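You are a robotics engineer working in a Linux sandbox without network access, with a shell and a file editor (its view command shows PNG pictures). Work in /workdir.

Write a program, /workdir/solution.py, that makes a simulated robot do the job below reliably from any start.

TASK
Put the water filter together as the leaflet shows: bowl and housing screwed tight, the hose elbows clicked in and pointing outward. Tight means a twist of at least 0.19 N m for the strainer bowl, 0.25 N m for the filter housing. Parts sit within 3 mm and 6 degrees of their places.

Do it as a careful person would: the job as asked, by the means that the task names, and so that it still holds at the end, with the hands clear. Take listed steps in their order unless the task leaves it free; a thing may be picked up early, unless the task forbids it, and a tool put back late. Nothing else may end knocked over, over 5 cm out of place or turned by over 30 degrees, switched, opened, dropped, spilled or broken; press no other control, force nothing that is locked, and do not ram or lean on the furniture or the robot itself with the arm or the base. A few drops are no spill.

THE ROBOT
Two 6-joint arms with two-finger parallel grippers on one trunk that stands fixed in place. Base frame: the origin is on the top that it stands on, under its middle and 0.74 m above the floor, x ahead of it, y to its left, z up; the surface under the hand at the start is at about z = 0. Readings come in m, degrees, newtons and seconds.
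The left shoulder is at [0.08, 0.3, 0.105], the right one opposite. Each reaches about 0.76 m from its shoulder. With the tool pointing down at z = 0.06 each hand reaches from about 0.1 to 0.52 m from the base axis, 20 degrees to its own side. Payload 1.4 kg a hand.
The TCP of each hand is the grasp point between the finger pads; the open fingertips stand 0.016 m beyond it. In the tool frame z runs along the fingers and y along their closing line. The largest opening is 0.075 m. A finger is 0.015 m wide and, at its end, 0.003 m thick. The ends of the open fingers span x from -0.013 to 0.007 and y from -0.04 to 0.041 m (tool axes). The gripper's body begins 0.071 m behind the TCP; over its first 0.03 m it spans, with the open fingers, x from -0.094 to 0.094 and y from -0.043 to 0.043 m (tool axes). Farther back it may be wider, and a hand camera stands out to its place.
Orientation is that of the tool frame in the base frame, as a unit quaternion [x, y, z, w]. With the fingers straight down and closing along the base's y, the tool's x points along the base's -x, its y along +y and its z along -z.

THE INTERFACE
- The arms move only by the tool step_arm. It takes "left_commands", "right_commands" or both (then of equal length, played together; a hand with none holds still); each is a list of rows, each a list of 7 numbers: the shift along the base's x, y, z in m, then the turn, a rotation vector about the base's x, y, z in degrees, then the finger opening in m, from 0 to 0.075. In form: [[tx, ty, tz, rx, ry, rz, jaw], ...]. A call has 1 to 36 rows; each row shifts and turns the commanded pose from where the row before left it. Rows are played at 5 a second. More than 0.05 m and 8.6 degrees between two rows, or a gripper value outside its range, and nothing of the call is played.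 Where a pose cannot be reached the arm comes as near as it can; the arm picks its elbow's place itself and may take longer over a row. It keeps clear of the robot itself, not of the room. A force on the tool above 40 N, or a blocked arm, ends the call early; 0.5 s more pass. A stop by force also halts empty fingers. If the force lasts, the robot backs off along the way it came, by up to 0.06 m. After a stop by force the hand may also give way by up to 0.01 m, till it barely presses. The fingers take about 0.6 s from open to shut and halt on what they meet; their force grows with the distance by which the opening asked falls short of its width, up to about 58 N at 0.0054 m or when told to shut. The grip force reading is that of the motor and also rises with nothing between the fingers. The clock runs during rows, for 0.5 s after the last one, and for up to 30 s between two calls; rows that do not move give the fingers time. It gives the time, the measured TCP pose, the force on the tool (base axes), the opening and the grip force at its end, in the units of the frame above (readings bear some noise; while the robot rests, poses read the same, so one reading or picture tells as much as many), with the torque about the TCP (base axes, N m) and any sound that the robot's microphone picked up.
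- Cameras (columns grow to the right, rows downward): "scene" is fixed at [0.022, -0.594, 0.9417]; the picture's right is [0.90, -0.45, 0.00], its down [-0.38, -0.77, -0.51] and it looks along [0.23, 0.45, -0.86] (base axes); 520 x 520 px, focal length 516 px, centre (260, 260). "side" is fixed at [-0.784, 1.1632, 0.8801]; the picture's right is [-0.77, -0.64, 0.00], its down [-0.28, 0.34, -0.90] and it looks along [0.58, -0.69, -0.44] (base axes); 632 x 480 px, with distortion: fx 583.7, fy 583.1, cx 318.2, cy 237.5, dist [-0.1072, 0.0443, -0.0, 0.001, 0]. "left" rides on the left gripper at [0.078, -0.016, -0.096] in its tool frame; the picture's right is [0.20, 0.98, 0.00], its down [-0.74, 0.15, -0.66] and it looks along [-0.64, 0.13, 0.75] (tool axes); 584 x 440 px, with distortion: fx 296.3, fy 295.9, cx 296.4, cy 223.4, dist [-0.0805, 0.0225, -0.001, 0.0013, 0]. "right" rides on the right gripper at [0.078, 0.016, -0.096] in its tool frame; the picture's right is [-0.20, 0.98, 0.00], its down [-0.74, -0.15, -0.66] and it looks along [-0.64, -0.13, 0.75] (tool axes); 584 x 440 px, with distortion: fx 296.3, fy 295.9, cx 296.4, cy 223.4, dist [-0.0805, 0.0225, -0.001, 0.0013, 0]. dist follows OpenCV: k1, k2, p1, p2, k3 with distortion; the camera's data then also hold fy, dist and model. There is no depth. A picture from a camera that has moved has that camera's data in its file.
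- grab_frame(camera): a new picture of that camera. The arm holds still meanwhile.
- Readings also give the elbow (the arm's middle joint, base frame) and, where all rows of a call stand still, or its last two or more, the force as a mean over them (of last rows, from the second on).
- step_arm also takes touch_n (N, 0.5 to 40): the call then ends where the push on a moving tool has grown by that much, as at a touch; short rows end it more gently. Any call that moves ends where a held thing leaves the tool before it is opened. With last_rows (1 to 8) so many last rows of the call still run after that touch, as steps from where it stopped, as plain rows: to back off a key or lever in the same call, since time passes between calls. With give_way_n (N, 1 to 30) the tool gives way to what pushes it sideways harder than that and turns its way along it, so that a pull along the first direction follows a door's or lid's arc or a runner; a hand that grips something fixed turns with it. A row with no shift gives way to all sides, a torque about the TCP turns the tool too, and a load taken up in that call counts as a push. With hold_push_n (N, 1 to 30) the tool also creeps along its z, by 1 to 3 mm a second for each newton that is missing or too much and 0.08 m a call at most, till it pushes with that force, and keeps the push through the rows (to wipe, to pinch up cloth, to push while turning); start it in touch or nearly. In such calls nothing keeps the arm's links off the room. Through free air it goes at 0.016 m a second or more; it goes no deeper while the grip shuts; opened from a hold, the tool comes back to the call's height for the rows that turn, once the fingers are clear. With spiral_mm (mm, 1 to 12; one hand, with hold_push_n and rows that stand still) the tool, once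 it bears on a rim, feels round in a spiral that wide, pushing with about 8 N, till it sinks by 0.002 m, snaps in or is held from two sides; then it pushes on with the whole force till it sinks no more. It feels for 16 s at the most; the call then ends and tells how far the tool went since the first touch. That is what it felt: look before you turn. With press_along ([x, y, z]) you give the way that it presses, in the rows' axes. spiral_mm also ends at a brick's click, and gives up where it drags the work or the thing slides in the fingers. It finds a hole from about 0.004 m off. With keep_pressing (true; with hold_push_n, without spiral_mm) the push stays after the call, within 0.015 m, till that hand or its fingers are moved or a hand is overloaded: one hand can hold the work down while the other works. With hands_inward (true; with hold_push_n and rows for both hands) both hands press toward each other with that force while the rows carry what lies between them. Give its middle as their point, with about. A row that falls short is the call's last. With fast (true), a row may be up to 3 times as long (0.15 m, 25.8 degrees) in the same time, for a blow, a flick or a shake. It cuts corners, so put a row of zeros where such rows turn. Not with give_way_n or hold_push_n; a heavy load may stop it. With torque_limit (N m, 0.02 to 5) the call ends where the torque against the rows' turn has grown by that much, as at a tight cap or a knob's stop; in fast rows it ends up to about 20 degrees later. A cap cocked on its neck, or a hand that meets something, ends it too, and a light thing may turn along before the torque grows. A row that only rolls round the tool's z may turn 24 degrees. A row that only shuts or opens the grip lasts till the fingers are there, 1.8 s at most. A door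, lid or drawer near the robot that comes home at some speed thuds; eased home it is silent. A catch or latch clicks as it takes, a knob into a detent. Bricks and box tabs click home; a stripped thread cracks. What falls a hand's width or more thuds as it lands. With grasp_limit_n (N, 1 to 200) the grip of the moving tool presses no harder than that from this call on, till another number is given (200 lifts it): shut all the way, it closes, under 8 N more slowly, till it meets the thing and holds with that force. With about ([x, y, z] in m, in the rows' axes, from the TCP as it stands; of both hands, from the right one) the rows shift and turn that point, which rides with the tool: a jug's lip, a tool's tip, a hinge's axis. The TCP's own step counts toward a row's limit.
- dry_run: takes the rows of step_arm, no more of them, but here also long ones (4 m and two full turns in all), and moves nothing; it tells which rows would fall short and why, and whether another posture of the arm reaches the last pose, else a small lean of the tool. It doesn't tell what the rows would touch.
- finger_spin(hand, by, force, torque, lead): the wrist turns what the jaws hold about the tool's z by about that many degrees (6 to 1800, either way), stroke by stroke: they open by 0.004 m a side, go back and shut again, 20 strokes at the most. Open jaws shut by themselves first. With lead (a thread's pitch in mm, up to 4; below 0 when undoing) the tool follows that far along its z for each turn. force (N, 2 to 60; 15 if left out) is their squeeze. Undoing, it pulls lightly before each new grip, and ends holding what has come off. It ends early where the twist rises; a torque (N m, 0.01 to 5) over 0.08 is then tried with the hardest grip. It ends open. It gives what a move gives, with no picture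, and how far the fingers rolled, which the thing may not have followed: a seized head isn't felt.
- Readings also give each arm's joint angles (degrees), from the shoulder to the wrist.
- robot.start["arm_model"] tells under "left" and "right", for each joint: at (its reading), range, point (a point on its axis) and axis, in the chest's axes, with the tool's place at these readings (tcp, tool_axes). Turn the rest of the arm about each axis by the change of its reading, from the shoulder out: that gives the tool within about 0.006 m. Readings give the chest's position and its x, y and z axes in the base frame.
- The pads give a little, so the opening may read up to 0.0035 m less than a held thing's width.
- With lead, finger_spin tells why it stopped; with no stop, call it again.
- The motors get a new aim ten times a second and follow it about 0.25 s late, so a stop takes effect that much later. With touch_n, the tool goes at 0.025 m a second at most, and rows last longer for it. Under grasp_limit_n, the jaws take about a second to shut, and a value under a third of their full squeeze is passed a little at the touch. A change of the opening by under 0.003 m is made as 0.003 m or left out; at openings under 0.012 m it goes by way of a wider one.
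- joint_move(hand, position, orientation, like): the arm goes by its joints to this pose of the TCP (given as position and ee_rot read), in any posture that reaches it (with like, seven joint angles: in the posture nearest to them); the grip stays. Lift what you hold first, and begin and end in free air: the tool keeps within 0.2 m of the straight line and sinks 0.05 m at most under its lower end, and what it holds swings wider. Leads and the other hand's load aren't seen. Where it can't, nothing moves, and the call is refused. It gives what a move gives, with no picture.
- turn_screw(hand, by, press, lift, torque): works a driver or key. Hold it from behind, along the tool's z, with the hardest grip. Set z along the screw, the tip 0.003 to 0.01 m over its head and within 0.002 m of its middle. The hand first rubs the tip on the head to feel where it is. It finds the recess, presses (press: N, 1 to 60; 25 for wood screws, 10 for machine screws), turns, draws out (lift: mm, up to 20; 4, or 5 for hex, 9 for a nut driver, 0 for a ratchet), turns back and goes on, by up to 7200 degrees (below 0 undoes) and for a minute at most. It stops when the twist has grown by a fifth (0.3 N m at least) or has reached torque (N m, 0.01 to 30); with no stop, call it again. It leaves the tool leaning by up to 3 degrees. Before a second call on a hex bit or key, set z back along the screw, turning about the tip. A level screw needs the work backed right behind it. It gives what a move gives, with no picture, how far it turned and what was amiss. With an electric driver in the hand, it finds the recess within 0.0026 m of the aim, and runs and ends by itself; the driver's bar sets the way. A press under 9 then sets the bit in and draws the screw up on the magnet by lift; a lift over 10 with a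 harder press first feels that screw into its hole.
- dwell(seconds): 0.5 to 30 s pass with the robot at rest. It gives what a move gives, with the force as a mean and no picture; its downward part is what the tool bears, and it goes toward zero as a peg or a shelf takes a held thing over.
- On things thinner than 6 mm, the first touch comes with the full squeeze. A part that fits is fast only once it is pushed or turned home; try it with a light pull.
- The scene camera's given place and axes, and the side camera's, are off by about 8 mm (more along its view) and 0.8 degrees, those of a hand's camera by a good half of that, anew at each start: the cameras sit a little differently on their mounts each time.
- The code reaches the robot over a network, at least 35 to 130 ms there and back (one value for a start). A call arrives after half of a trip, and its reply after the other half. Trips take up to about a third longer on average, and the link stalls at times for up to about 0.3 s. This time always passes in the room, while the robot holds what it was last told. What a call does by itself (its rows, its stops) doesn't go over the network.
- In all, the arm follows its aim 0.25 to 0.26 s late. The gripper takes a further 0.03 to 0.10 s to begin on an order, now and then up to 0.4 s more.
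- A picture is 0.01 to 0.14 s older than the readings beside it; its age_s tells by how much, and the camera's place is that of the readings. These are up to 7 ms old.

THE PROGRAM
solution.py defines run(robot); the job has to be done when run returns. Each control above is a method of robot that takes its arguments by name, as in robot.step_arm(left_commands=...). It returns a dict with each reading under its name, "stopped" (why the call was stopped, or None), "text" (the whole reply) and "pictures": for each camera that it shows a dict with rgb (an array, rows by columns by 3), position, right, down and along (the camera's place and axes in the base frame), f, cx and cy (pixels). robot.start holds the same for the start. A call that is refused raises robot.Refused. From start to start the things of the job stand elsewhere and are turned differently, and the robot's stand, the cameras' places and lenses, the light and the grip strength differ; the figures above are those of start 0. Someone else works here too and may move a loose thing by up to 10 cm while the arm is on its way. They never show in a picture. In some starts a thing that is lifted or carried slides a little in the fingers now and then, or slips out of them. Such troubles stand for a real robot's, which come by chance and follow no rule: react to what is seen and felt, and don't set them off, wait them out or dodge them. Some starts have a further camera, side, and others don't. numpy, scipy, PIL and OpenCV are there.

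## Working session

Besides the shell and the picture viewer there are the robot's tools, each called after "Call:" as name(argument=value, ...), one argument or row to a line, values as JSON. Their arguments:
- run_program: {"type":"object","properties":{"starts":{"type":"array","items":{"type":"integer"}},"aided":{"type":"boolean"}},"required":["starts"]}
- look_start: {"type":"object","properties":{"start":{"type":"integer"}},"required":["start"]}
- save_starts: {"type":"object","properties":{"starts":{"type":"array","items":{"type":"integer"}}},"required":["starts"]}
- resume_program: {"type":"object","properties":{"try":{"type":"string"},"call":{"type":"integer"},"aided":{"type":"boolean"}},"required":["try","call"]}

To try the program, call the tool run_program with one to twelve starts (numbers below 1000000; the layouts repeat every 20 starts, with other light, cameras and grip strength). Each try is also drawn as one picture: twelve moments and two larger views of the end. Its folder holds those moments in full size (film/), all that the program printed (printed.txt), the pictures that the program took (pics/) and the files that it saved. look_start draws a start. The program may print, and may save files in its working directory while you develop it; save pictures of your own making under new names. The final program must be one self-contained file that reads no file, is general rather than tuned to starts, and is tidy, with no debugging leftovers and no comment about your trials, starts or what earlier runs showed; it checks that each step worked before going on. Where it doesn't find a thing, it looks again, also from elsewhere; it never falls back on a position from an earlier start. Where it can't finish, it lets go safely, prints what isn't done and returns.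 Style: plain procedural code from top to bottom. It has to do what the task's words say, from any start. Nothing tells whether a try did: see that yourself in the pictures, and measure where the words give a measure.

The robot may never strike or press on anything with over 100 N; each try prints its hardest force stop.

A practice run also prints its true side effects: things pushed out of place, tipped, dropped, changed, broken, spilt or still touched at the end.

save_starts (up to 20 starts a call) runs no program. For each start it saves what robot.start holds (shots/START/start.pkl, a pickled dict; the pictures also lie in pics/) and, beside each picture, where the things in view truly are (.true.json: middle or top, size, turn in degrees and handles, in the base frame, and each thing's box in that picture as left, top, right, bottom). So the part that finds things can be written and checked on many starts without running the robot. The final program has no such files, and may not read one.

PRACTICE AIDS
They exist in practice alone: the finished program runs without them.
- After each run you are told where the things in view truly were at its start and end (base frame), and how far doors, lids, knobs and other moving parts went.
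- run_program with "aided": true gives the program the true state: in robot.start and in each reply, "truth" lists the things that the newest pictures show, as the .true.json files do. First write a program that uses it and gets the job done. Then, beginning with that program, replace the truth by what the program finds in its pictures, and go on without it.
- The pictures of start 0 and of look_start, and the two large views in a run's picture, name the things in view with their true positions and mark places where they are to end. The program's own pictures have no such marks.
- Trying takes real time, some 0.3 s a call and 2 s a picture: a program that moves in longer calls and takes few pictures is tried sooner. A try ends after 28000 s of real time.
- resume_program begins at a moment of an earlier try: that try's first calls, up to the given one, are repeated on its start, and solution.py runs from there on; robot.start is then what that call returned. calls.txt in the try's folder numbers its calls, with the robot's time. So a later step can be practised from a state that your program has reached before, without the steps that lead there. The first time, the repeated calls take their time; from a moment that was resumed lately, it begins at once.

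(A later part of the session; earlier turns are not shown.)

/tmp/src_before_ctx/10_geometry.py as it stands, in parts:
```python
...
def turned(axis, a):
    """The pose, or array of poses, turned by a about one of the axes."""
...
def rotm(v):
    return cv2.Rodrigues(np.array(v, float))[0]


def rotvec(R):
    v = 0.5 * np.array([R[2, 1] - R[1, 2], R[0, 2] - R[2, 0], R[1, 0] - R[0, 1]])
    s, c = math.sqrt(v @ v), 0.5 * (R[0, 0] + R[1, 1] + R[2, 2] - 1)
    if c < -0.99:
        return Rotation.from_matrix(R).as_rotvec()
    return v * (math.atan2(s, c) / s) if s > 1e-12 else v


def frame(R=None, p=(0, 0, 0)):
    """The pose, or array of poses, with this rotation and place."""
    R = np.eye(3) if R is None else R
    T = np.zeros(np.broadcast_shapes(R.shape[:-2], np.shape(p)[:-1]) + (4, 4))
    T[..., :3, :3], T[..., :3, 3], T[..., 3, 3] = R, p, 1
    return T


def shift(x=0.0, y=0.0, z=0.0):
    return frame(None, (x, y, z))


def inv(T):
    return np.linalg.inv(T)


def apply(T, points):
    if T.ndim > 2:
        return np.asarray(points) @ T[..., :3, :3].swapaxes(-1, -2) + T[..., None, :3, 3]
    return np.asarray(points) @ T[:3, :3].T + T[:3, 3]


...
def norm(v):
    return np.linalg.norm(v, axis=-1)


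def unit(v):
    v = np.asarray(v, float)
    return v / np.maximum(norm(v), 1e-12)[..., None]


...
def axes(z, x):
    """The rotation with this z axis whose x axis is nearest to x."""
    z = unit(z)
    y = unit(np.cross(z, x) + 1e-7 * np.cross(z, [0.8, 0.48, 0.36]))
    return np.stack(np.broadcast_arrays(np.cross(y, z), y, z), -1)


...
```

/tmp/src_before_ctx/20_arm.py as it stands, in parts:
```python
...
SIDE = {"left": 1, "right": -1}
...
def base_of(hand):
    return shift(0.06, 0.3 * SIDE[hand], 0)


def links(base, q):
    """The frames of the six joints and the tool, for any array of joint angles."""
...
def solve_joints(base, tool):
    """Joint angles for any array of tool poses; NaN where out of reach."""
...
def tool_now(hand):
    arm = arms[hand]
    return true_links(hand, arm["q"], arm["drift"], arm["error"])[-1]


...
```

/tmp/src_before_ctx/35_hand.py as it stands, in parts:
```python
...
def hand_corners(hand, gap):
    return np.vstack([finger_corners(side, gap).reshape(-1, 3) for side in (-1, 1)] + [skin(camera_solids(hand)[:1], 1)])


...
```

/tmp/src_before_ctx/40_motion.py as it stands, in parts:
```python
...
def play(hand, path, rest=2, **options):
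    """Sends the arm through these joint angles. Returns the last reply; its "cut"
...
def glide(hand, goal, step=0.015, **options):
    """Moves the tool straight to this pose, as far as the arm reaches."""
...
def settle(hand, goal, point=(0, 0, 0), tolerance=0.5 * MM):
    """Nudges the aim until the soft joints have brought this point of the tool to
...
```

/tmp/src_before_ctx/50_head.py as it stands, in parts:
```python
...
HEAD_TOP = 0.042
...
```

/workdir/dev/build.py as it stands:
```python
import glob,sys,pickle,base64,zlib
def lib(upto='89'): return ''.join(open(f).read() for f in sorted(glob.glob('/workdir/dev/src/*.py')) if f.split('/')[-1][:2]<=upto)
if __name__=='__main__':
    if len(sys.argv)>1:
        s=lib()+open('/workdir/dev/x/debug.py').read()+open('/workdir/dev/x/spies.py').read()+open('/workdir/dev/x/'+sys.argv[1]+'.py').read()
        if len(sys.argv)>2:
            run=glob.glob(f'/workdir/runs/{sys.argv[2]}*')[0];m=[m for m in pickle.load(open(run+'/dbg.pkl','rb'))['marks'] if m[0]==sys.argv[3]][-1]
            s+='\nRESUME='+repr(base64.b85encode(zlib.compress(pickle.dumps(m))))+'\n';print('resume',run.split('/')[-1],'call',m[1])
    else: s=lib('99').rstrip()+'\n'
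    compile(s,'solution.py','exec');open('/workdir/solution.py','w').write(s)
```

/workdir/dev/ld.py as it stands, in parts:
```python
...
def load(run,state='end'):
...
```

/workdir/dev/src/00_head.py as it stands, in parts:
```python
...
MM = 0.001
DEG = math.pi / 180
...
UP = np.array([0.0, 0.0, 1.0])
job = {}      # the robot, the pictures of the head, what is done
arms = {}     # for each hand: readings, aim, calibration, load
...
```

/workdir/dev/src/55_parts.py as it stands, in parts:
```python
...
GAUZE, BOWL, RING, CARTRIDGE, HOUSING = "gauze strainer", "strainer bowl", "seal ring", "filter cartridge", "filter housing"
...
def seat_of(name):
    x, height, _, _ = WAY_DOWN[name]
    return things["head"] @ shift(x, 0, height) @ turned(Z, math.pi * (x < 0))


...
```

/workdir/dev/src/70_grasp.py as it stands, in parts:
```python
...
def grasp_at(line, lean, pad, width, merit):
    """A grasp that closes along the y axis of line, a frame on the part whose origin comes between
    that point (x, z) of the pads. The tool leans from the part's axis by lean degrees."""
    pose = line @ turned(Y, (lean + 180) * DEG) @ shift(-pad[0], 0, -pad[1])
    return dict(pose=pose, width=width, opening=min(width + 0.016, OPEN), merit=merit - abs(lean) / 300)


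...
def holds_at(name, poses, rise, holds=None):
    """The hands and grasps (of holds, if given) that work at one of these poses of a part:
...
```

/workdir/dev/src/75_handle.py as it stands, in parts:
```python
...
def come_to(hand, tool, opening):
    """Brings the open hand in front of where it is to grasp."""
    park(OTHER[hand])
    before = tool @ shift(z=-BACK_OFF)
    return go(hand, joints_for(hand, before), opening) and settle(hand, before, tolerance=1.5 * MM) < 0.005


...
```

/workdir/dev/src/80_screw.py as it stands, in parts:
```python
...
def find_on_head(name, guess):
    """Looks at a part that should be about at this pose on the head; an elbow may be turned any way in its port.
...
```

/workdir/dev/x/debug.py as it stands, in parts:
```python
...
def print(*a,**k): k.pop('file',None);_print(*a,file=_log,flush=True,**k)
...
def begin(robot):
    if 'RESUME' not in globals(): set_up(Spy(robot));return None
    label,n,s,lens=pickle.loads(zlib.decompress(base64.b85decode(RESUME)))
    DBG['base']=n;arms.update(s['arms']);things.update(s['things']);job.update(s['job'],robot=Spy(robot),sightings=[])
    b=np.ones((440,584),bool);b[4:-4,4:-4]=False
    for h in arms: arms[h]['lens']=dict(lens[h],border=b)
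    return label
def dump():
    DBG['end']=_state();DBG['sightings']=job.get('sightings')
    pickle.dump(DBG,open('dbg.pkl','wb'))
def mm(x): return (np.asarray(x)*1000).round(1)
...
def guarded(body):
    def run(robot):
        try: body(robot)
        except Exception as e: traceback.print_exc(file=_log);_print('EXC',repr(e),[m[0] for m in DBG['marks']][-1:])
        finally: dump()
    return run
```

```bash
cd /workdir/dev; cat > t41.py <<'E'
from ld import *
def readq(hand,r):
    s,j=SIDE[hand],r[hand+'_joint angles']
    q=np.radians([-s*j[0],j[1],j[3]-90,j[4]-90,s*(j[5]-90),s*j[6]])
    read=frame(links(base_of(hand),q)[-1][:3,:3],r[hand+'_position'])
    ref=solve_joints(base_of(hand),read)
    return ref if np.all(abs(ref-q)<DEG) else q
def trace(run,hand):
    run=glob.glob(f'/workdir/runs/{run}*')[0]
    D=pickle.load(open(run+'/dbg.pkl','rb'));out=[];T=None;qp=None
    for k,(name,kw,r) in enumerate(D['calls']):
        if name!='step_arm': continue
        q=readq(hand,r);rows=kw.get(hand+'_commands')
        if T is None or r['stopped'] and rows is not None:
            T=links(base_of(hand),q)[-1];aim=q;out.append(dict(k=k+1+D['base'],reset=True,q=q,aim=q,r=r,kw=kw,path=None));continue
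        if rows is None: continue
        path=[aim]
        for row in rows:
            T=frame(rotm(np.radians(row[3:6]))@T[:3,:3],T[:3,3]+row[:3]);path.append(solve_joints(base_of(hand),T))
        aim=path[-1]
        out.append(dict(k=k+1+D['base'],reset=False,q=q,aim=aim,r=r,kw=kw,path=np.array(path)))
    return out
if __name__=='__main__':
    tr=trace(sys.argv[1],sys.argv[4]);a,b=int(sys.argv[2]),int(sys.argv[3]);p=None
    f=lambda v:' '.join(f'{x:6.2f}' for x in np.degrees(v))
    for t in tr:
        if a<=t['k']<b and p: print(t['k'],'R' if t['reset'] else ' ',f"{len(t['path'])-1 if t['path'] is not None else 0:2d}",'daim',f(t['aim']-p['aim']),'| dq',f(t['q']-p['q']),'| e',f(t['aim']-t['q']))
        p=t
E
python3 t41.py 022_start7 197 210 left; echo; python3 t41.py 022_start6 645 752 left
```

```text
197   19 daim -28.83  -3.66 -15.36   4.71  56.58  -5.10 | dq -28.66  -3.83 -15.22   4.68  56.79  -5.51 | e  -0.06   0.33  -0.35   0.24   0.30   0.29
198    8 daim   1.53   0.44   9.37 -10.04   0.16  -1.43 | dq   1.38   0.80   8.54  -9.64   0.30  -1.38 | e   0.09  -0.03   0.48  -0.17   0.16   0.25
199    2 daim   0.34  -0.36   0.84  -0.40  -0.15  -0.06 | dq   0.30  -0.04   0.70  -0.26  -0.00   0.10 | e   0.12  -0.35   0.63  -0.31   0.01   0.09
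200    2 daim   0.04  -0.32   0.14  -0.15  -0.15  -0.15 | dq  -0.01  -0.29   0.76  -0.67   0.00   0.01 | e   0.17  -0.37   0.01   0.21  -0.14  -0.07
201    2 daim   0.04  -0.01  -0.62   0.52  -0.15  -0.16 | dq   0.19  -0.01  -0.87   0.95  -0.41  -0.29 | e   0.01  -0.38   0.26  -0.22   0.13   0.06
202    2 daim  -0.15  -0.01   0.24  -0.43   0.27   0.12 | dq  -0.05   0.08  -0.13  -0.24   0.01   0.05 | e  -0.08  -0.47   0.62  -0.41   0.39   0.13
203    2 daim  -0.14  -0.10   0.37  -0.19   0.26   0.07 | dq  -0.22  -0.08   0.16  -0.08   0.40   0.12 | e  -0.00  -0.49   0.83  -0.52   0.25   0.08
204    2 daim  -0.07  -0.01   0.21  -0.11  -0.14  -0.03 | dq  -0.11   0.05   0.38  -0.12   0.00   0.21 | e   0.04  -0.55   0.66  -0.50   0.11  -0.16
205    2 daim   0.04  -0.06  -0.16   0.01  -0.15  -0.24 | dq   0.10  -0.41   0.42  -0.40   0.00  -0.50 | e  -0.02  -0.20   0.08  -0.08  -0.04   0.10
206    2 daim   0.03   0.35  -0.58   0.42  -0.15   0.24 | dq   0.11   0.15  -0.63   0.48  -0.40  -0.01 | e  -0.10   0.00   0.13  -0.14   0.22   0.34
207    2 daim   0.01   0.20   0.04  -0.06   0.26   0.24 | dq  -0.11   0.01   0.07  -0.18   0.50   0.51 | e   0.02   0.19   0.10  -0.02  -0.02   0.08
208    2 daim   0.03   0.18  -0.03   0.12  -0.25  -0.24 | dq   0.01   0.37  -0.32   0.44  -0.00  -0.01 | e   0.04  -0.00   0.39  -0.35  -0.26  -0.15
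209    4 daim   0.00   0.00   0.00   0.00   0.00   0.00 | dq   0.12   0.18   0.12  -0.31  -0.40  -0.32 | e  -0.08  -0.18   0.27  -0.04   0.14   0.17

645    2 daim  -0.08   0.01  -0.09   0.86   0.01  -0.43 | dq   0.15   0.09  -0.17   1.27  -0.01  -1.11 | e  -0.00  -0.32  -0.13   0.17  -0.14   0.15
646    2 daim  -0.08  -0.08   0.09  -0.42   0.02   0.59 | dq  -0.05  -0.06   0.06  -0.09   0.01   0.09 | e  -0.04  -0.34  -0.11  -0.16  -0.12   0.65
647    2 daim  -0.08  -0.03   0.02  -0.33   0.02   0.54 | dq   0.01  -0.04  -0.00  -0.75  -0.10   1.18 | e  -0.13  -0.33  -0.09   0.26  -0.01   0.01
650    3 daim  -0.15  -0.01   0.00   0.49   0.06  -0.68 | dq  -0.27   0.03  -0.02   0.37   0.11  -0.16 | e  -0.01  -0.37  -0.07   0.38  -0.06  -0.51
651    2 daim   0.08  -0.04   0.02   0.12  -0.05  -0.58 | dq   0.05   0.04  -0.05   0.49  -0.01  -1.00 | e   0.02  -0.46   0.01   0.00  -0.11  -0.09
652    2 daim   0.08  -0.08   0.07  -0.38  -0.04   0.40 | dq   0.12  -0.09   0.17  -0.31  -0.08   0.05 | e  -0.03  -0.44  -0.09  -0.06  -0.06   0.25
653    2 daim   0.00   0.01  -0.10  -0.06   0.03   0.36 | dq  -0.11   0.05  -0.14  -0.05   0.08   0.73 | e   0.09  -0.47  -0.05  -0.07  -0.12  -0.11
654    2 daim   0.01  -0.03   0.04  -0.01  -0.04  -0.29 | dq   0.10  -0.38   0.09  -0.02   0.00  -0.69 | e   0.00  -0.13  -0.09  -0.06  -0.16   0.29
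655    2 daim   0.00   0.34  -0.04   0.01  -0.04   0.31 | dq   0.04   0.25   0.08  -0.06  -0.21   0.22 | e  -0.03  -0.04  -0.22   0.01   0.01   0.38
656    2 daim  -0.02   0.09  -0.12   0.08   0.15   0.17 | dq  -0.00  -0.02   0.02  -0.00   0.00  -0.10 | e  -0.05   0.06  -0.36   0.09   0.16   0.64
657    2 daim  -0.02   0.11  -0.14   0.08   0.15   0.23 | dq  -0.12   0.30  -0.36  -0.38   0.30   1.14 | e   0.06  -0.13  -0.14   0.55   0.01  -0.28
658    2 daim  -0.01  -0.20   0.23   0.45  -0.13  -0.87 | dq   0.00  -0.10   0.30   0.41  -0.00  -0.80 | e   0.04  -0.23  -0.21   0.59  -0.12  -0.34
662    4 daim   0.10   0.45   1.15  -1.64  -0.34  -0.19 | dq  -0.06   0.02   1.36  -2.08   0.01   0.41 | e   0.21   0.20  -0.42   1.03  -0.47  -0.94
663    2 daim   0.19   0.44  -0.22   0.44  -0.37  -0.60 | dq   0.27   0.56  -0.18   0.94  -0.31  -1.04 | e   0.13   0.08  -0.45   0.54  -0.53  -0.51
664    2 daim   0.01  -0.12  -0.04  -0.49  -0.07   0.43 | dq  -0.08  -0.02   0.03  -0.56  -0.18   0.17 | e   0.22  -0.03  -0.53   0.61  -0.41  -0.24
665    2 daim   0.01  -0.10  -0.08   0.08   0.11   0.33 | dq   0.01   0.02  -0.42   0.72  -0.00  -0.02 | e   0.22  -0.15  -0.18  -0.04  -0.30   0.11
666    2 daim   0.01  -0.13   0.35  -0.65   0.12   0.34 | dq   0.01  -0.20   0.50  -1.29  -0.10   0.78 | e   0.22  -0.08  -0.34   0.60  -0.08  -0.32
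667    2 daim   0.01   0.08  -0.16   0.64   0.22  -0.40 | dq   0.04   0.05  -0.15   0.67   0.09  -0.29 | e   0.19  -0.05  -0.35   0.57   0.05  -0.43
668    2 daim   0.01   0.03  -0.01  -0.04   0.14  -0.20 | dq  -0.03  -0.05   0.03  -0.14   0.31   0.07 | e   0.24   0.03  -0.39   0.66  -0.12  -0.70
669 R  0 daim  -0.15   0.37   0.87  -1.60  -0.30   0.63 | dq   0.08   0.40   0.48  -0.93  -0.42  -0.07 | e   0.00   0.00   0.00   0.00   0.00   0.00
670    4 daim   0.00   0.25   0.47  -0.72  -0.00  -0.00 | dq   0.02   0.07   0.09  -0.41   0.02   0.17 | e  -0.02   0.18   0.37  -0.31  -0.02  -0.17
671    4 daim   0.00   0.25   0.47  -0.72  -0.00  -0.00 | dq  -0.05  -0.07   0.42  -0.47  -0.21   0.11 | e   0.04   0.50   0.42  -0.56   0.19  -0.28
672    6 daim  -0.00  -1.18  -2.48   3.65   0.00   0.00 | dq   0.27  -0.01  -1.92   3.69   0.01  -1.55 | e  -0.24  -0.66  -0.14  -0.59   0.19   1.27
673    5 daim  -0.13  -0.45  -0.78   1.42   0.25  -0.15 | dq   0.01  -0.39  -0.67   1.09  -0.00  -0.13 | e  -0.38  -0.72  -0.25  -0.25   0.44   1.25
674    3 daim  -0.44  -0.44   0.41  -1.20   0.46   1.25 | dq  -0.36  -0.67  -0.05  -0.78   0.91   1.51 | e  -0.47  -0.49   0.21  -0.67  -0.01   0.98
675    2 daim  -0.13   0.23   0.47  -0.42  -0.46  -0.21 | dq  -0.13   0.06   0.04  -0.16  -0.22  -0.35 | e  -0.48  -0.31   0.64  -0.93  -0.25   1.11
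676    2 daim  -0.01   0.17   0.43  -0.25  -0.27   0.04 | dq  -0.11   0.43   0.54  -0.58  -0.10   0.31 | e  -0.38  -0.57   0.52  -0.60  -0.42   0.84
677    2 daim   0.10  -0.25  -0.12   0.33  -0.17  -0.19 | dq  -0.15  -0.26   0.22  -0.14   0.01   0.19 | e  -0.13  -0.56   0.18  -0.14  -0.60   0.46
678    2 daim   0.25   0.01  -0.34   0.47  -0.18  -0.38 | dq   0.03  -0.39  -0.22   0.38  -0.18  -0.05 | e   0.09  -0.16   0.06  -0.05  -0.60   0.14
679    2 daim   0.25   0.40  -0.12   0.08   0.00  -0.35 | dq   0.23   0.03  -0.07   0.27  -0.03  -0.66 | e   0.11   0.22   0.02  -0.23  -0.57   0.44
680    2 daim   0.21   0.37  -0.05  -0.18   0.03   0.24 | dq   0.23   0.30   0.02  -0.14   0.01   0.54 | e   0.09   0.29  -0.05  -0.27  -0.55   0.15
681    2 daim  -0.02   0.07  -0.07  -0.04   0.02  -0.21 | dq  -0.02   0.12   0.08  -0.47  -0.12  -0.16 | e   0.09   0.24  -0.21   0.16  -0.42   0.09
682    2 daim  -0.02  -0.05  -0.16   0.44   0.13  -0.12 | dq   0.00   0.00   0.00   0.00   0.00   0.00 | e   0.06   0.18  -0.36   0.59  -0.28  -0.02
687    3 daim   0.53   0.38   0.08   0.40  -1.14  -0.89 | dq   0.64   0.48  -0.08   1.27  -0.91  -1.58 | e  -0.04   0.08  -0.20  -0.28  -0.52   0.66
688    2 daim  -0.08  -0.08   0.14  -0.87  -0.24   0.66 | dq  -0.18   0.15  -0.37  -0.13   0.01   0.56 | e   0.06  -0.15   0.31  -1.02  -0.77   0.76
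689    2 daim  -0.07  -0.23   0.51  -0.74  -0.25   0.18 | dq   0.01  -0.15   0.33  -0.86  -0.20   0.07 | e  -0.03  -0.23   0.48  -0.90  -0.82   0.86
690    2 daim  -0.08  -0.08   0.17   0.12  -0.05   0.11 | dq   0.01  -0.03   0.28  -0.04  -0.10   0.19 | e  -0.11  -0.28   0.37  -0.74  -0.77   0.78
691    2 daim  -0.08  -0.05  -0.11   0.16   0.05  -0.08 | dq   0.00   0.00   0.00   0.00   0.00   0.00 | e  -0.19  -0.33   0.26  -0.58  -0.72   0.71
692    2 daim  -0.08  -0.05  -0.11   0.16   0.05  -0.08 | dq   0.05  -0.08   0.02   0.36   0.01  -0.38 | e  -0.31  -0.30   0.14  -0.77  -0.68   1.01
693    2 daim  -0.08   0.03  -0.13  -0.20   0.04   0.22 | dq  -0.21  -0.00  -0.07  -0.05  -0.02   0.10 | e  -0.18  -0.26   0.08  -0.92  -0.62   1.12
694    2 daim   0.03   0.04  -0.06  -0.15   0.06   0.15 | dq  -0.00   0.03  -0.12  -0.02   0.00   0.01 | e  -0.14  -0.25   0.14  -1.05  -0.56   1.27
695    2 daim   0.03   0.00   0.06  -0.13   0.06   0.15 | dq   0.00   0.00   0.00   0.00   0.00   0.00 | e  -0.11  -0.25   0.20  -1.17  -0.50   1.42
700    4 daim   0.08   0.58   1.15  -1.64  -0.07  -0.01 | dq   0.14   0.69   0.51  -1.71   0.01   0.43 | e  -0.17  -0.35   0.84  -1.10  -0.59   0.99
701 R  0 daim   0.23   0.04   1.14  -0.85   0.28  -0.71 | dq   0.06  -0.31   1.97  -1.95  -0.31   0.28 | e   0.00   0.00   0.00   0.00   0.00   0.00
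702    4 daim   0.00   0.26   0.46  -0.72  -0.00  -0.00 | dq  -0.13   0.12   0.05  -0.23   0.01  -0.13 | e   0.13   0.14   0.41  -0.49  -0.01   0.13
703    4 daim   0.00   0.26   0.46  -0.72  -0.00  -0.00 | dq   0.12   0.14   0.02  -0.03  -0.30  -0.04 | e   0.02   0.26   0.85  -1.18   0.30   0.16
704    6 daim  -0.00  -1.22  -2.44   3.65   0.00   0.01 | dq   0.01  -0.19  -1.58   2.69   0.02  -0.30 | e   0.01  -0.77  -0.00  -0.22   0.28   0.47
705    5 daim  -0.01   0.07  -1.60   2.43   0.24  -0.72 | dq  -0.02   0.13  -2.07   2.99   0.39  -0.97 | e   0.02  -0.83   0.46  -0.78   0.13   0.72
706    3 daim  -0.01  -0.54   1.12  -1.73   0.14   0.67 | dq  -0.02  -0.54   1.04  -2.24   0.10   1.34 | e   0.03  -0.82   0.54  -0.27   0.17   0.05
707    2 daim   0.01   0.01   0.07   0.52   0.03  -0.60 | dq   0.08   0.00   0.18   0.48   0.00  -0.86 | e  -0.03  -0.82   0.43  -0.23   0.20   0.31
708    2 daim   0.01   0.01  -0.11   0.03   0.03   0.19 | dq   0.06   0.09  -0.19   0.61  -0.01  -0.32 | e  -0.08  -0.90   0.52  -0.81   0.24   0.82
709    2 daim   0.01  -0.08   0.08  -0.58   0.05   0.51 | dq  -0.09  -0.07   0.05  -0.26  -0.00   0.07 | e   0.02  -0.91   0.55  -1.13   0.29   1.27
710    2 daim   0.01  -0.01   0.03  -0.31   0.05   0.47 | dq  -0.04  -0.06   0.08  -0.90   0.11   1.28 | e   0.07  -0.87   0.49  -0.55   0.23   0.45
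711    2 daim   0.01   0.04  -0.05   0.59  -0.06  -0.76 | dq  -0.12  -0.07  -0.04   0.57   0.30  -0.35 | e   0.21  -0.75   0.49  -0.53  -0.13   0.04
712    2 daim   0.05   0.11  -0.00   0.00  -0.36  -0.49 | dq   0.16   0.10  -0.03   0.34  -0.51  -1.13 | e   0.09  -0.74   0.51  -0.87   0.02   0.69
713    2 daim   0.04   0.01   0.02  -0.33   0.13   0.64 | dq  -0.16  -0.05   0.12  -1.20   0.11   1.44 | e   0.30  -0.69   0.42  -0.01   0.04  -0.11
714    2 daim   0.05   0.06  -0.10   0.88   0.02  -0.72 | dq   0.10   0.02  -0.08   1.35  -0.00  -1.20 | e   0.25  -0.65   0.39  -0.48   0.06   0.36
718    3 daim   0.30   0.49  -0.23   0.01  -0.61  -0.41 | dq   0.25   0.55  -0.44   0.38  -0.41  -0.51 | e   0.30  -0.72   0.60  -0.85  -0.14   0.46
719    2 daim   0.13  -0.06   0.20  -0.36  -0.21   0.08 | dq   0.00   0.00   0.00   0.00   0.00   0.00 | e   0.43  -0.78   0.80  -1.21  -0.35   0.54
720    2 daim   0.13  -0.06   0.20  -0.36  -0.21   0.08 | dq   0.30  -0.08   0.34  -1.34  -0.38   0.61 | e   0.26  -0.76   0.67  -0.23  -0.17   0.01
721    2 daim  -0.13   0.02  -0.14   1.01   0.17  -0.46 | dq   0.00  -0.05  -0.08   1.23   0.08  -0.52 | e   0.13  -0.69   0.61  -0.45  -0.08   0.07
722    2 daim  -0.13   0.08  -0.05  -0.24   0.10  -0.02 | dq  -0.28  -0.05   0.19  -0.69  -0.00   0.45 | e   0.27  -0.56   0.37  -0.00   0.02  -0.40
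723    2 daim  -0.07   0.13  -0.24   0.46   0.10  -0.38 | dq  -0.00   0.21  -0.19   0.77   0.00  -0.70 | e   0.20  -0.64   0.32  -0.32   0.13  -0.08
724    2 daim  -0.07  -0.09  -0.05  -0.33   0.11   0.24 | dq  -0.01  -0.06  -0.02  -0.54   0.10   0.23 | e   0.14  -0.67   0.29  -0.11   0.13  -0.07
725    2 daim  -0.06  -0.03  -0.03   0.22   0.02   0.10 | dq  -0.05  -0.16   0.14  -0.17   0.01   0.10 | e   0.13  -0.53   0.12   0.28   0.14  -0.07
726    2 daim  -0.01   0.14  -0.17   0.39   0.01  -0.01 | dq   0.00   0.01  -0.28   0.67   0.20   0.10 | e   0.11  -0.40   0.22   0.00  -0.05  -0.18
729    3 daim   0.09   0.14   0.20  -0.33  -0.41  -0.31 | dq   0.02   0.41  -0.25   0.17  -0.10  -0.84 | e   0.18  -0.67   0.68  -0.51  -0.36   0.35
730    2 daim   0.09  -0.27   0.45  -0.50  -0.32   0.49 | dq   0.23   0.15   0.16  -0.36  -0.50   0.54 | e   0.05  -1.10   0.96  -0.65  -0.17   0.30
731    2 daim   0.06  -0.42   0.28  -0.12   0.17  -0.03 | dq  -0.04  -0.44   0.34  -0.07   0.01  -0.02 | e   0.15  -1.08   0.91  -0.70  -0.00   0.29
732    2 daim   0.06   0.02  -0.06  -0.05   0.17  -0.02 | dq  -0.16  -0.12   0.09   0.01   0.11  -0.17 | e   0.36  -0.94   0.76  -0.76   0.06   0.45
733    2 daim   0.06   0.14  -0.14  -0.07   0.07   0.09 | dq   0.24   0.11  -0.17   0.44  -0.02  -0.32 | e   0.18  -0.92   0.79  -1.28   0.15   0.86
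734    2 daim   0.01   0.02   0.03  -0.52   0.09   0.40 | dq   0.05  -0.01  -0.02  -0.75   0.13   0.72 | e   0.14  -0.88   0.83  -1.04   0.12   0.53
735    2 daim  -0.04   0.03   0.05   0.25  -0.02  -0.24 | dq  -0.02   0.02   0.14  -0.20  -0.12  -0.08 | e   0.11  -0.87   0.74  -0.60   0.22   0.38
736    2 daim  -0.04   0.02  -0.10   0.45   0.08  -0.19 | dq  -0.01  -0.08   0.21   0.05   0.00   0.02 | e   0.07  -0.76   0.42  -0.20   0.30   0.16
737    2 daim  -0.04   0.11  -0.31   0.39   0.08  -0.20 | dq  -0.00  -0.02   0.02  -0.01   0.00   0.01 | e   0.03  -0.64   0.08   0.20   0.38  -0.05
741    4 daim  -0.10   0.72   0.61  -0.95   0.26  -0.33 | dq  -0.23   0.55   0.32  -0.63   0.60  -0.34 | e   0.16  -0.47   0.37  -0.12   0.03  -0.03
742    2 daim   0.10   0.16   0.29  -0.33  -0.34  -0.01 | dq   0.14   0.06   0.38  -0.06  -0.31  -0.19 | e   0.12  -0.37   0.28  -0.40  -0.00   0.15
743    2 daim   0.02   0.11  -0.10  -0.27  -0.05   0.15 | dq  -0.07   0.14   0.05  -0.33   0.01   0.35 | e   0.20  -0.40   0.12  -0.33  -0.06  -0.06
744    2 daim   0.02  -0.03  -0.16   0.06  -0.06  -0.12 | dq   0.08   0.05  -0.09  -0.00  -0.01  -0.18 | e   0.14  -0.49   0.06  -0.27  -0.11   0.00
745    2 daim   0.00  -0.08  -0.06   0.07  -0.05  -0.01 | dq  -0.10  -0.10   0.05  -0.45   0.02   0.32 | e   0.25  -0.47  -0.05   0.24  -0.18  -0.33
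746    2 daim   0.01   0.02  -0.11   0.51  -0.07  -0.26 | dq   0.11   0.12  -0.14   0.44  -0.02  -0.35 | e   0.14  -0.58  -0.03   0.32  -0.23  -0.25
747    2 daim  -0.01  -0.11   0.02   0.07  -0.05  -0.00 | dq   0.00   0.00   0.00   0.00   0.00   0.00 | e   0.13  -0.68  -0.01   0.39  -0.28  -0.25
748    2 daim  -0.01  -0.11   0.02   0.07  -0.05  -0.00 | dq  -0.04  -0.31   0.05   0.09   0.01   0.08 | e   0.16  -0.48  -0.03   0.37  -0.33  -0.33
749    2 daim  -0.01   0.20  -0.02  -0.02  -0.05  -0.05 | dq   0.04   0.39  -0.60   0.60  -0.09  -0.47 | e   0.11  -0.67   0.55  -0.25  -0.30   0.09
750    6 daim  -0.01   0.85   2.42  -3.48   0.04   0.38 | dq  -0.12   0.93   2.13  -3.10  -0.11   0.22 | e   0.22  -0.75   0.84  -0.63  -0.15   0.25
751    4 daim   0.00   0.00   0.00   0.00   0.00   0.00 | dq  -0.16  -0.09   0.31  -0.63   0.11   0.42 | e   0.38  -0.66   0.53  -0.01  -0.26  -0.17
```

```bash
cd /workdir/dev; cat > t42.py <<'E'
from t41 import *
rows=[]
for run in ('022_start6','022_start7','022_start8','022_start10','021_start4','021_start5'):
  for hand in ('left','right'):
    tr=trace(run,hand);B=base_of(hand)
    for p,t in zip(tr,tr[1:]):
        if t['reset']: continue
        A0,A1,Q0,Q1=(links(B,x)[-1] for x in (p['aim'],t['aim'],p['q'],t['q']))
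        d=lambda A,C: np.r_[(C[:3,3]-A[:3,3])*1000,np.degrees(rotvec(C[:3,:3]@A[:3,:3].T))]
        rr=np.array(t['kw'][hand+'_commands'])
        rows.append(dict(run=run,hand=hand,k=t['k'],n=len(rr),da=d(A0,A1),dq=d(Q0,Q1),e0=d(Q0,A0),e1=d(Q1,A1),jaw=rr[-1,6],gap0=p['r'][hand+'_finger_gap'],gap1=t['r'][hand+'_finger_gap'],g=t['r'][hand+'_grasp_force'],tot=abs(rr[:,:6]).sum(),kw={a:b for a,b in t['kw'].items() if 'commands' not in a},q=t['q'],F=np.array(t['r'][hand+'_force']),prevreset=p['reset'],jda=t['aim']-p['aim'],jdq=t['q']-p['q'],je0=p['aim']-p['q']))
pickle.dump(rows,open('/tmp/moves.pkl','wb'))
z=[r for r in rows if r['tot']<1e-6]
print(len(rows),len(z))
for r in z[:60]: print(r['run'][-2:],r['hand'][0],r['k'],r['n'],mm(r['gap0']),mm(r['gap1']),r['g'],r['dq'].round(2),r['e1'].round(1))
E
python3 t42.py
```

```text
3058 510
t6 l 3 4 75.0 0.0 34.2 [-0.7  -0.4  -0.1  -0.1   0.17 -0.  ] [ 0.7  0.4  0.1  0.1 -0.2  0. ]
t6 l 24 2 0.0 0.0 34.3 [0. 0. 0. 0. 0. 0.] [ 1.2 -0.1  1.2 -0.1 -0.3  0. ]
t6 l 88 2 0.0 0.0 34.2 [0.1 0.1 0.  0.  0.  0.1] [ 2.4 -2.4 -0.5 -0.4 -0.2 -0.2]
t6 l 91 4 0.0 42.0 0.0 [-0.5   0.9   0.6   0.11 -0.03  0.08] [ 2.  -1.7  1.5  0.  -0.5 -0.2]
t6 l 100 4 42.0 24.5 8.9 [ 0.   -0.3  -0.   -0.02  0.   -0.  ] [ 2.1 -0.1  1.1  0.1 -0.2 -0.1]
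t6 l 101 3 24.5 24.5 9.1 [0. 0. 0. 0. 0. 0.] [ 2.1 -0.1  1.1  0.1 -0.2 -0.1]
t6 l 149 4 24.5 41.6 0.1 [-0.2   0.7  -1.3   0.25  0.31  0.1 ] [ 1.4 -1.6  0.3 -0.3 -0.1 -0.3]
t6 l 151 4 41.6 0.0 0.0 [-0.    0.    2.3  -0.34 -0.23  0.08] [ 2.6 -1.4  2.4 -0.2 -0.2 -0.4]
t6 l 171 4 0.0 63.6 0.1 [-0.9  -0.3  -0.1  -0.17  0.22  0.02] [ 1.6  0.3  0.5  0.4 -0.1 -0.4]
t6 l 178 4 63.6 46.7 34.5 [-0.3  -0.5   0.2   0.21  0.08  0.14] [ 2.9  0.1  1.6  0.1 -0.2 -0.2]
t6 l 179 3 46.7 46.7 34.5 [0. 0. 0. 0. 0. 0.] [ 2.9  0.1  1.6  0.1 -0.2 -0.2]
t6 l 196 4 46.7 63.6 0.1 [-0.1 -0.   0.   0.   0.  -0. ] [ 0.1  0.   0.  -0.  -0.   0. ]
t6 l 214 4 63.6 46.7 16.9 [ 1.2  -0.8  -1.5   0.04  0.02 -0.2 ] [-0.6  1.3  1.2 -0.   0.   0.1]
t6 l 216 4 46.7 63.8 0.1 [-0.6  -0.    0.7   0.12  0.16 -0.  ] [ 0.7 -0.4  0.6 -0.1  0.  -0.5]
t6 l 223 4 63.8 47.5 10.1 [ 0.6  -0.9  -0.   -0.24 -0.3  -0.1 ] [ 0.5  1.  -0.5  0.  -0.1  0.1]
t6 l 225 4 47.5 63.5 0.0 [ 0.6  -0.8  -0.1   0.1  -0.07 -0.28] [-0.4 -0.6 -0.9 -0.4  0.5 -0.1]
t6 l 229 4 63.5 47.1 10.6 [-0.    0.1  -1.8   0.42  0.04 -0.07] [-1.2 -0.1 -0.5  0.1  0.1 -0. ]
t6 l 231 4 47.1 64.2 0.0 [ 0.6  -0.9   0.5  -0.39  0.1  -0.5 ] [ 0.2  0.8 -0.  -0.   0.2  0.3]
t6 l 233 4 64.2 47.1 16.5 [ 0.1   0.7  -0.4   0.27 -0.12  0.03] [ 0.3  0.1  0.8 -0.2 -0.2  0.1]
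t6 l 235 4 46.9 64.0 0.0 [ 0.8  -0.9  -0.1  -0.26 -0.21 -0.38] [-0.4 -0.  -0.6 -0.3  0.4  0. ]
t6 l 239 4 64.0 47.5 9.1 [ 0.   -0.5  -0.   -0.16 -0.02 -0.01] [-0.5 -0.5  0.8  0.  -0.   0.1]
t6 l 241 4 47.5 63.5 0.1 [ 1.3   0.7   0.1  -0.02 -0.03  0.11] [-0.5 -1.1  0.1 -0.7  0.1  0. ]
t6 l 244 4 63.5 46.9 8.7 [ 0.3  -1.1  -1.   -0.01  0.14 -0.01] [-0.5  0.4 -0.2  0.   0.  -0.1]
t6 l 246 4 46.9 63.8 0.1 [ 0.8  -0.4   1.   -0.19 -0.27 -0.38] [-0.6 -0.7 -0.1 -0.6  0.3  0. ]
t6 l 249 4 63.8 47.3 15.3 [ 0.3  -0.   -0.6   0.04  0.07  0.1 ] [-0.6  0.5 -0.1  0.2 -0.3 -0.1]
t6 l 251 4 47.3 64.4 0.1 [-0.   -0.2   0.   -0.06 -0.08 -0.1 ] [ 0.1 -0.9 -0.3 -0.4  0.5 -0.1]
t6 l 255 4 64.4 47.1 17.2 [ 0.    0.1  -2.1   0.21  0.24 -0.1 ] [-0.7  1.4  1.2  0.1 -0.3 -0. ]
t6 l 257 4 47.3 64.2 0.1 [ 1.1  -1.2   0.2  -0.5  -0.48 -1.43] [-0.8 -0.8  1.  -0.4  0.3 -0.5]
t6 l 260 4 64.2 46.9 16.9 [ 0.8  -0.   -0.8   0.11  0.14  0.1 ] [-1.   0.3  0.2  0.1 -0.3  0. ]
t6 l 262 4 47.1 64.2 0.1 [ 2.3  -1.8  -0.4  -0.25 -0.4  -1.99] [-2.  -0.2  0.9 -0.6  0.5 -0.5]
t6 l 265 4 64.2 0.0 30.4 [ 0.3  -0.5  -0.5   0.23 -0.15  0.22] [-1.3  2.1  0.3  0.   0.  -0.2]
t6 l 326 4 0.0 54.0 0.2 [-0.5  -0.2  -0.   -0.09  0.06 -0.12] [ 1.   1.2  1.8  0.4 -0.1  0.1]
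t6 l 339 4 54.0 35.9 15.4 [ 0.2  -0.6  -1.   -0.28  0.22  0.19] [ 0.2 -1.8  0.6  0.2 -0.  -0. ]
t6 l 340 3 35.9 35.9 15.5 [0. 0. 0. 0. 0. 0.] [ 0.2 -1.8  0.6  0.2 -0.  -0. ]
t6 l 405 4 35.9 54.0 0.1 [ 0.7   0.    0.    0.06  0.02 -0.08] [ 0.5  1.6  0.8  0.2 -0.8 -0. ]
t6 l 408 4 54.0 0.0 29.9 [-0.7   0.9  -0.3   0.1   0.15 -0.26] [ 0.2  0.9  1.8 -0.1 -0.5 -0.1]
t6 l 582 4 0.0 35.9 0.1 [ 0.2  -0.3   0.   -0.08 -0.05 -0.13] [-1.9  1.3  1.3 -0.3  0.6  0.5]
t6 l 595 4 35.9 19.9 24.1 [-0.5   0.3   0.2   0.1  -0.33  0.13] [-0.4  0.4  3.3 -0.8  0.3  0.1]
t6 l 596 3 19.9 19.9 23.9 [0. 0. 0. 0. 0. 0.] [-0.4  0.4  3.3 -0.8  0.3  0.1]
t6 l 608 4 19.9 35.9 0.2 [-0.2  -0.1  -0.    0.01  0.1   0.  ] [ 0.2  0.1  0.  -0.  -0.1 -0. ]
t6 l 610 4 35.9 0.0 11.9 [ 0.7   0.2   2.2  -0.16 -0.39  0.01] [-1.4  0.6  2.5  0.2 -0.2 -0. ]
t6 l 615 4 0.0 63.8 0.1 [-0.6   0.3  -0.8   0.2   0.25 -0.23] [-0.7 -0.2 -0.3  0.1 -0.1  0.1]
t6 l 622 4 63.8 47.5 23.6 [ 2.1  -0.9  -0.2  -0.21 -0.03  0.05] [-1.7 -0.1 -1.2  0.1  0.2 -0.3]
t6 l 623 3 47.5 47.5 24.0 [0. 0. 0. 0. 0. 0.] [-1.7 -0.1 -1.2  0.1  0.2 -0.3]
t6 l 751 4 47.3 64.2 0.2 [-0.2  -0.6  -0.9   0.07 -0.04  0.05] [-1.3  1.6  1.4 -0.3 -0.3  0.3]
t6 l 753 4 64.2 0.0 21.3 [ 0.7   0.    0.4  -0.3   0.11  0.08] [ 0.6  1.5  1.5  0.2 -0.5  0.3]
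t6 l 758 4 0.0 35.9 0.1 [-0.1   0.3   0.4   0.21  0.34  0.  ] [-0.1  0.6 -0.   0.1  0.4 -0. ]
t6 l 770 4 35.9 19.9 41.7 [ 0.   -0.    1.    0.22 -0.02 -0.05] [-0.3  1.5  1.1  0.3 -0.  -0.2]
t6 l 771 3 19.9 19.9 41.2 [0. 0. 0. 0. 0. 0.] [-0.3  1.5  1.1  0.3 -0.  -0.2]
t6 l 785 4 19.9 35.9 0.1 [ 4.2  -1.9   0.1  -0.51 -1.06 -0.18] [-1.2  1.4 -4.9  0.2  0.  -0.1]
t6 l 787 4 35.9 0.0 14.2 [-0.5  -0.3   2.3  -0.22 -0.53 -0.28] [ 0.2  1.9  1.5 -0.2 -0.4  0.2]
t6 l 797 4 0.0 27.0 0.0 [-0.2   0.   -0.5  -0.04  0.16  0.21] [ 1.1  2.1  1.1 -0.3  0.4 -0.1]
t6 l 808 4 27.0 10.4 24.7 [ 2.1  -2.   -0.2  -0.47 -0.72  0.15] [-0.2  0.8 -2.4  0.4  0.5 -0.4]
t6 l 809 3 10.4 10.4 24.9 [ 0.1 -0.1  0.  -0.  -0.   0. ] [-0.3  0.9 -2.4  0.4  0.5 -0.4]
t6 l 816 4 10.4 27.4 0.0 [-0.   -0.3  -0.2  -0.07 -0.07 -0.  ] [0.  0.3 0.2 0.1 0.1 0. ]
t6 l 818 4 27.4 0.0 45.7 [ 0.1  -0.3   1.4  -0.12 -0.15  0.2 ] [ 1.  -1.4  1.8 -0.1 -0.1 -0.2]
t6 r 32 4 75.0 0.0 34.1 [-1.7   0.   -0.4   0.03  0.1  -0.  ] [ 0.1 -0.2 -1.3 -0.  -0.1  0.1]
t6 r 36 1 0.0 0.0 34.9 [0. 0. 0. 0. 0. 0.] [-0.8 -1.1 -0.8 -0.4 -0.3  0.3]
t6 r 273 4 0.0 21.1 0.1 [ 0.2   0.6  -0.1   0.07  0.23  0.28] [ 0.   0.  -0.9 -0.2 -0.6 -0.2]
t6 r 280 4 21.1 4.9 10.0 [ 0.4  -0.1   0.3  -0.13 -0.13 -0.32] [-0.5 -0.5 -1.7 -0.1 -0.3 -0.1]
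```

```bash
cd /workdir/dev; nproc; cat > t43.py <<'E'
from t41 import *
rows=pickle.load(open('/tmp/moves.pkl','rb'))
# consecutive calls: change of e between two long free moves, by joint direction
L=[]
for a,b in zip(rows,rows[1:]):
    if b['run']==a['run'] and b['hand']==a['hand'] and not b['prevreset'] and norm(b['F'])<2.5 and norm(a['F'])<2.5: L.append((a,b))
for j in range(6):
    X=[];Yv=[]
    for a,b in L:
        if abs(a['jda'][j])>3*DEG and abs(b['jda'][j])>3*DEG:
            X.append(np.sign(b['jda'][j])-np.sign(a['jda'][j]));Yv.append(np.degrees(b['jda'][j]-b['jdq'][j]))
    X=np.array(X);Yv=np.array(Yv);k=np.median(Yv[X!=0]/X[X!=0]);r=Yv-k*X
    print(j,len(X),'half deadband',round(k,3),'resid sd/sqrt2',round(1.48*np.median(abs(r))/1.414,3))
# cartesian: error change for small corrections
S=[b for a,b in L if b['n']==2 and b['tot']>0 and norm(b['da'][:3])<3]
da=np.array([b['da'] for b in S]);dq=np.array([b['dq'] for b in S]);print(len(S))
for i in range(6):
    k=(da[:,i]@dq[:,i])/(da[:,i]@da[:,i]);print(i,'gain',round(k,2),'sd da',da[:,i].std().round(2),'resid',(dq[:,i]-k*da[:,i]).std().round(2))
# same for moves with touch_n, short
for key in (False,True):
    S=[b for a,b in L if ('touch_n' in b['kw'])==key and 3<norm(b['da'][:3])<50 and norm(b['da'][3:])<2]
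    d=np.array([b['dq']-b['da'] for b in S]);print('touch',key,len(S),d.mean(0).round(2),d.std(0).round(2))
S=[b for a,b in L if b['tot']==0 and abs(b['gap0']-b['gap1'])>0.01 and b['gap1']>0.02 and b['gap0']<0.002]
d=np.array([b['dq'] for b in S]);print('jaw',len(S),d.mean(0).round(2),d.std(0).round(2))
E
python3 t43.py
```

```text
2
0 412 half deadband 0.11 resid sd/sqrt2 0.207
1 417 half deadband 0.139 resid sd/sqrt2 0.306
2 442 half deadband 0.157 resid sd/sqrt2 0.372
3 399 half deadband 0.152 resid sd/sqrt2 0.345
4 463 half deadband 0.184 resid sd/sqrt2 0.218
5 529 half deadband 0.184 resid sd/sqrt2 0.287
1081
0 gain 0.87 sd da 0.77 resid 0.6
1 gain 0.87 sd da 0.72 resid 0.54
2 gain 0.83 sd da 0.99 resid 0.89
3 gain 0.94 sd da 0.19 resid 0.17
4 gain 0.99 sd da 0.19 resid 0.18
5 gain 1.02 sd da 0.19 resid 0.16
touch False 146 [-0.1  -0.02 -1.63 -0.    0.13  0.01] [1.18 0.97 2.28 0.26 0.34 0.15]
touch True 128 [ 0.12 -0.07  1.19  0.01 -0.08 -0.02] [0.94 0.94 1.31 0.2  0.22 0.17]
jaw 50 [-0.05  0.07 -0.01  0.    0.02  0.04] [0.4  0.55 0.52 0.13 0.16 0.16]
```

```bash
cd /workdir/dev; ls x; cat > x/ringx.py <<'E'
def tipz(hand): return apply(tool_now(hand),hand_corners(hand,0.049))[:,2].min()-HEAD_TOP
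def show(hand,label,r=None):
    print(label,'tcp',mm(apply(inv(seat_of(RING)),tool_now(hand)[:3,3])),'tip',mm(tipz(hand)),'F',arms[hand]['force'].round(1),'' if r is None else [l for l in r['text'].split('\n') if not l.startswith(('left','right','chest'))])
def press_ring(off):
    seat=seat_of(RING);job['level']=0.0
    high=seat[:3,:3]@unit([-off[4],off[3],0])
    poses=frame(axes(UP,np.cross(high,UP)),seat[:3,3])@turned(Z,np.radians([0,180,20,200,-20,160]))
    grasps=[dict(grasp_at(shift(z=0.004),lean,(0.001,0.016),0.049,1),opening=0.049) for lean in (0,-10,10,20)]
    holds=holds_at(RING,poses,0.03,[(1,hand,g,None,None) for hand in arms for g in grasps])
    _,hand,grasp,pose,_=holds[0];print('press with',hand,[round(h[0],2) for h in holds])
    tool=pose@grasp['pose']
    print(come_to(hand,tool,grasp['opening']));show(hand,'before')
    for k in range(6):
        settle(hand,shift(z=0.04)@tool,tolerance=0.6*MM);a=tool_now(hand)
        r=play(hand,[arms[hand]['aim']],rest=0,hold_push_n=2,press_along=[0,0,-1]);arms[hand]['aim']=arms[hand]['q']
        print('creep',mm((tool_now(hand)-a)[:3,3]),r['time'],r['stopped'],[l for l in r['text'].split('\n') if not l.startswith(('left','right','chest'))])
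        show(hand,' now')
        glide(hand,shift(z=0.04)@tool);show(hand,' up')
        if (a-tool_now(hand))[2,3]>0.01: break
    return hand,tool
def body(robot):
    begin(robot)
    off=find_on_head(RING,seat_of(RING))
    hand,tool=press_ring(off)
    off=find_on_head(RING,seat_of(RING))
    if norm(off[:3])>0.003:
        come_to(hand,tool,0.049);glide(hand,shift(z=0.024)@tool);settle(hand,shift(z=0.024)@tool);show(hand,'over')
        for k in range(4):
            r=glide(hand,shift(z=-0.002)@tool,step=0.004,touch_n=3);show(hand,'down',r)
            if tipz(hand)<0.007: break
        glide(hand,shift(z=0.04)@tool)
        off=find_on_head(RING,seat_of(RING))
run=guarded(body)
E
python3 build.py ringx 022_start10 'seal ring on'
```

```text
base.py
debug.py
e1.py
e10.py
e11.py
e12.py
e13.py
e14.py
e2.py
e3.py
e4.py
e5.py
e6.py
e7.py
e8.py
e9.py
full.py
spies.py
resume 022_start10 call 279
```

Call:
resume_program(
  try="022_start10",
  call=279,
  aided=true,
)

```text
start 10: the program ran to its end; ended at 838 s after 83 calls; force stops 0; side effects: none; picture: runs/023_start10/film.png
truly, at the start (base frame, m): gauze strainer middle [0.501, 0.365, 0.02], turned -176.0 degrees; seal ring middle [0.268, -0.236, 0.02], turned 95.0 degrees; filter cartridge middle [0.21, -0.106, 0.04], turned -75.0 degrees; strainer bowl middle [0.146, 0.146, 0.024], turned 158.0 degrees; filter housing middle [0.412, -0.172, 0.029], turned 135.0 degrees; hose elbow middle [0.303, 0.312, 0.008], turned -66.0 degrees; hose elbow middle [0.465, 0.136, 0.008], turned 105.0 degrees; elbow block middle [0.375, 0.29, 0.013], turned -90.0 degrees; seal rest middle [0.268, -0.236, 0.009], turned -85.0 degrees; filter leaflet middle [0.623, 0.012, 0.133], turned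 -91.0 degrees
truly, at the end (base frame, m): gauze strainer middle [0.3, 0.048, 0.074], turned 128.0 degrees; seal ring middle [0.3, -0.045, 0.051], turned 74.0 degrees; filter cartridge middle [0.21, -0.106, 0.04], turned -75.0 degrees; strainer bowl middle [0.3, 0.048, 0.071], turned -29.0 degrees; filter housing middle [0.448, -0.129, 0.029], turned 153.0 degrees; hose elbow middle [0.303, 0.312, 0.008], turned -66.0 degrees; hose elbow middle [0.465, 0.136, 0.008], turned 105.0 degrees; seal rest middle [0.268, -0.236, 0.009], turned -85.0 degrees; elbow block middle [0.375, 0.29, 0.013], turned -90.0 degrees; filter leaflet middle [0.623, 0.012, 0.133], turned -91.0 degrees
```

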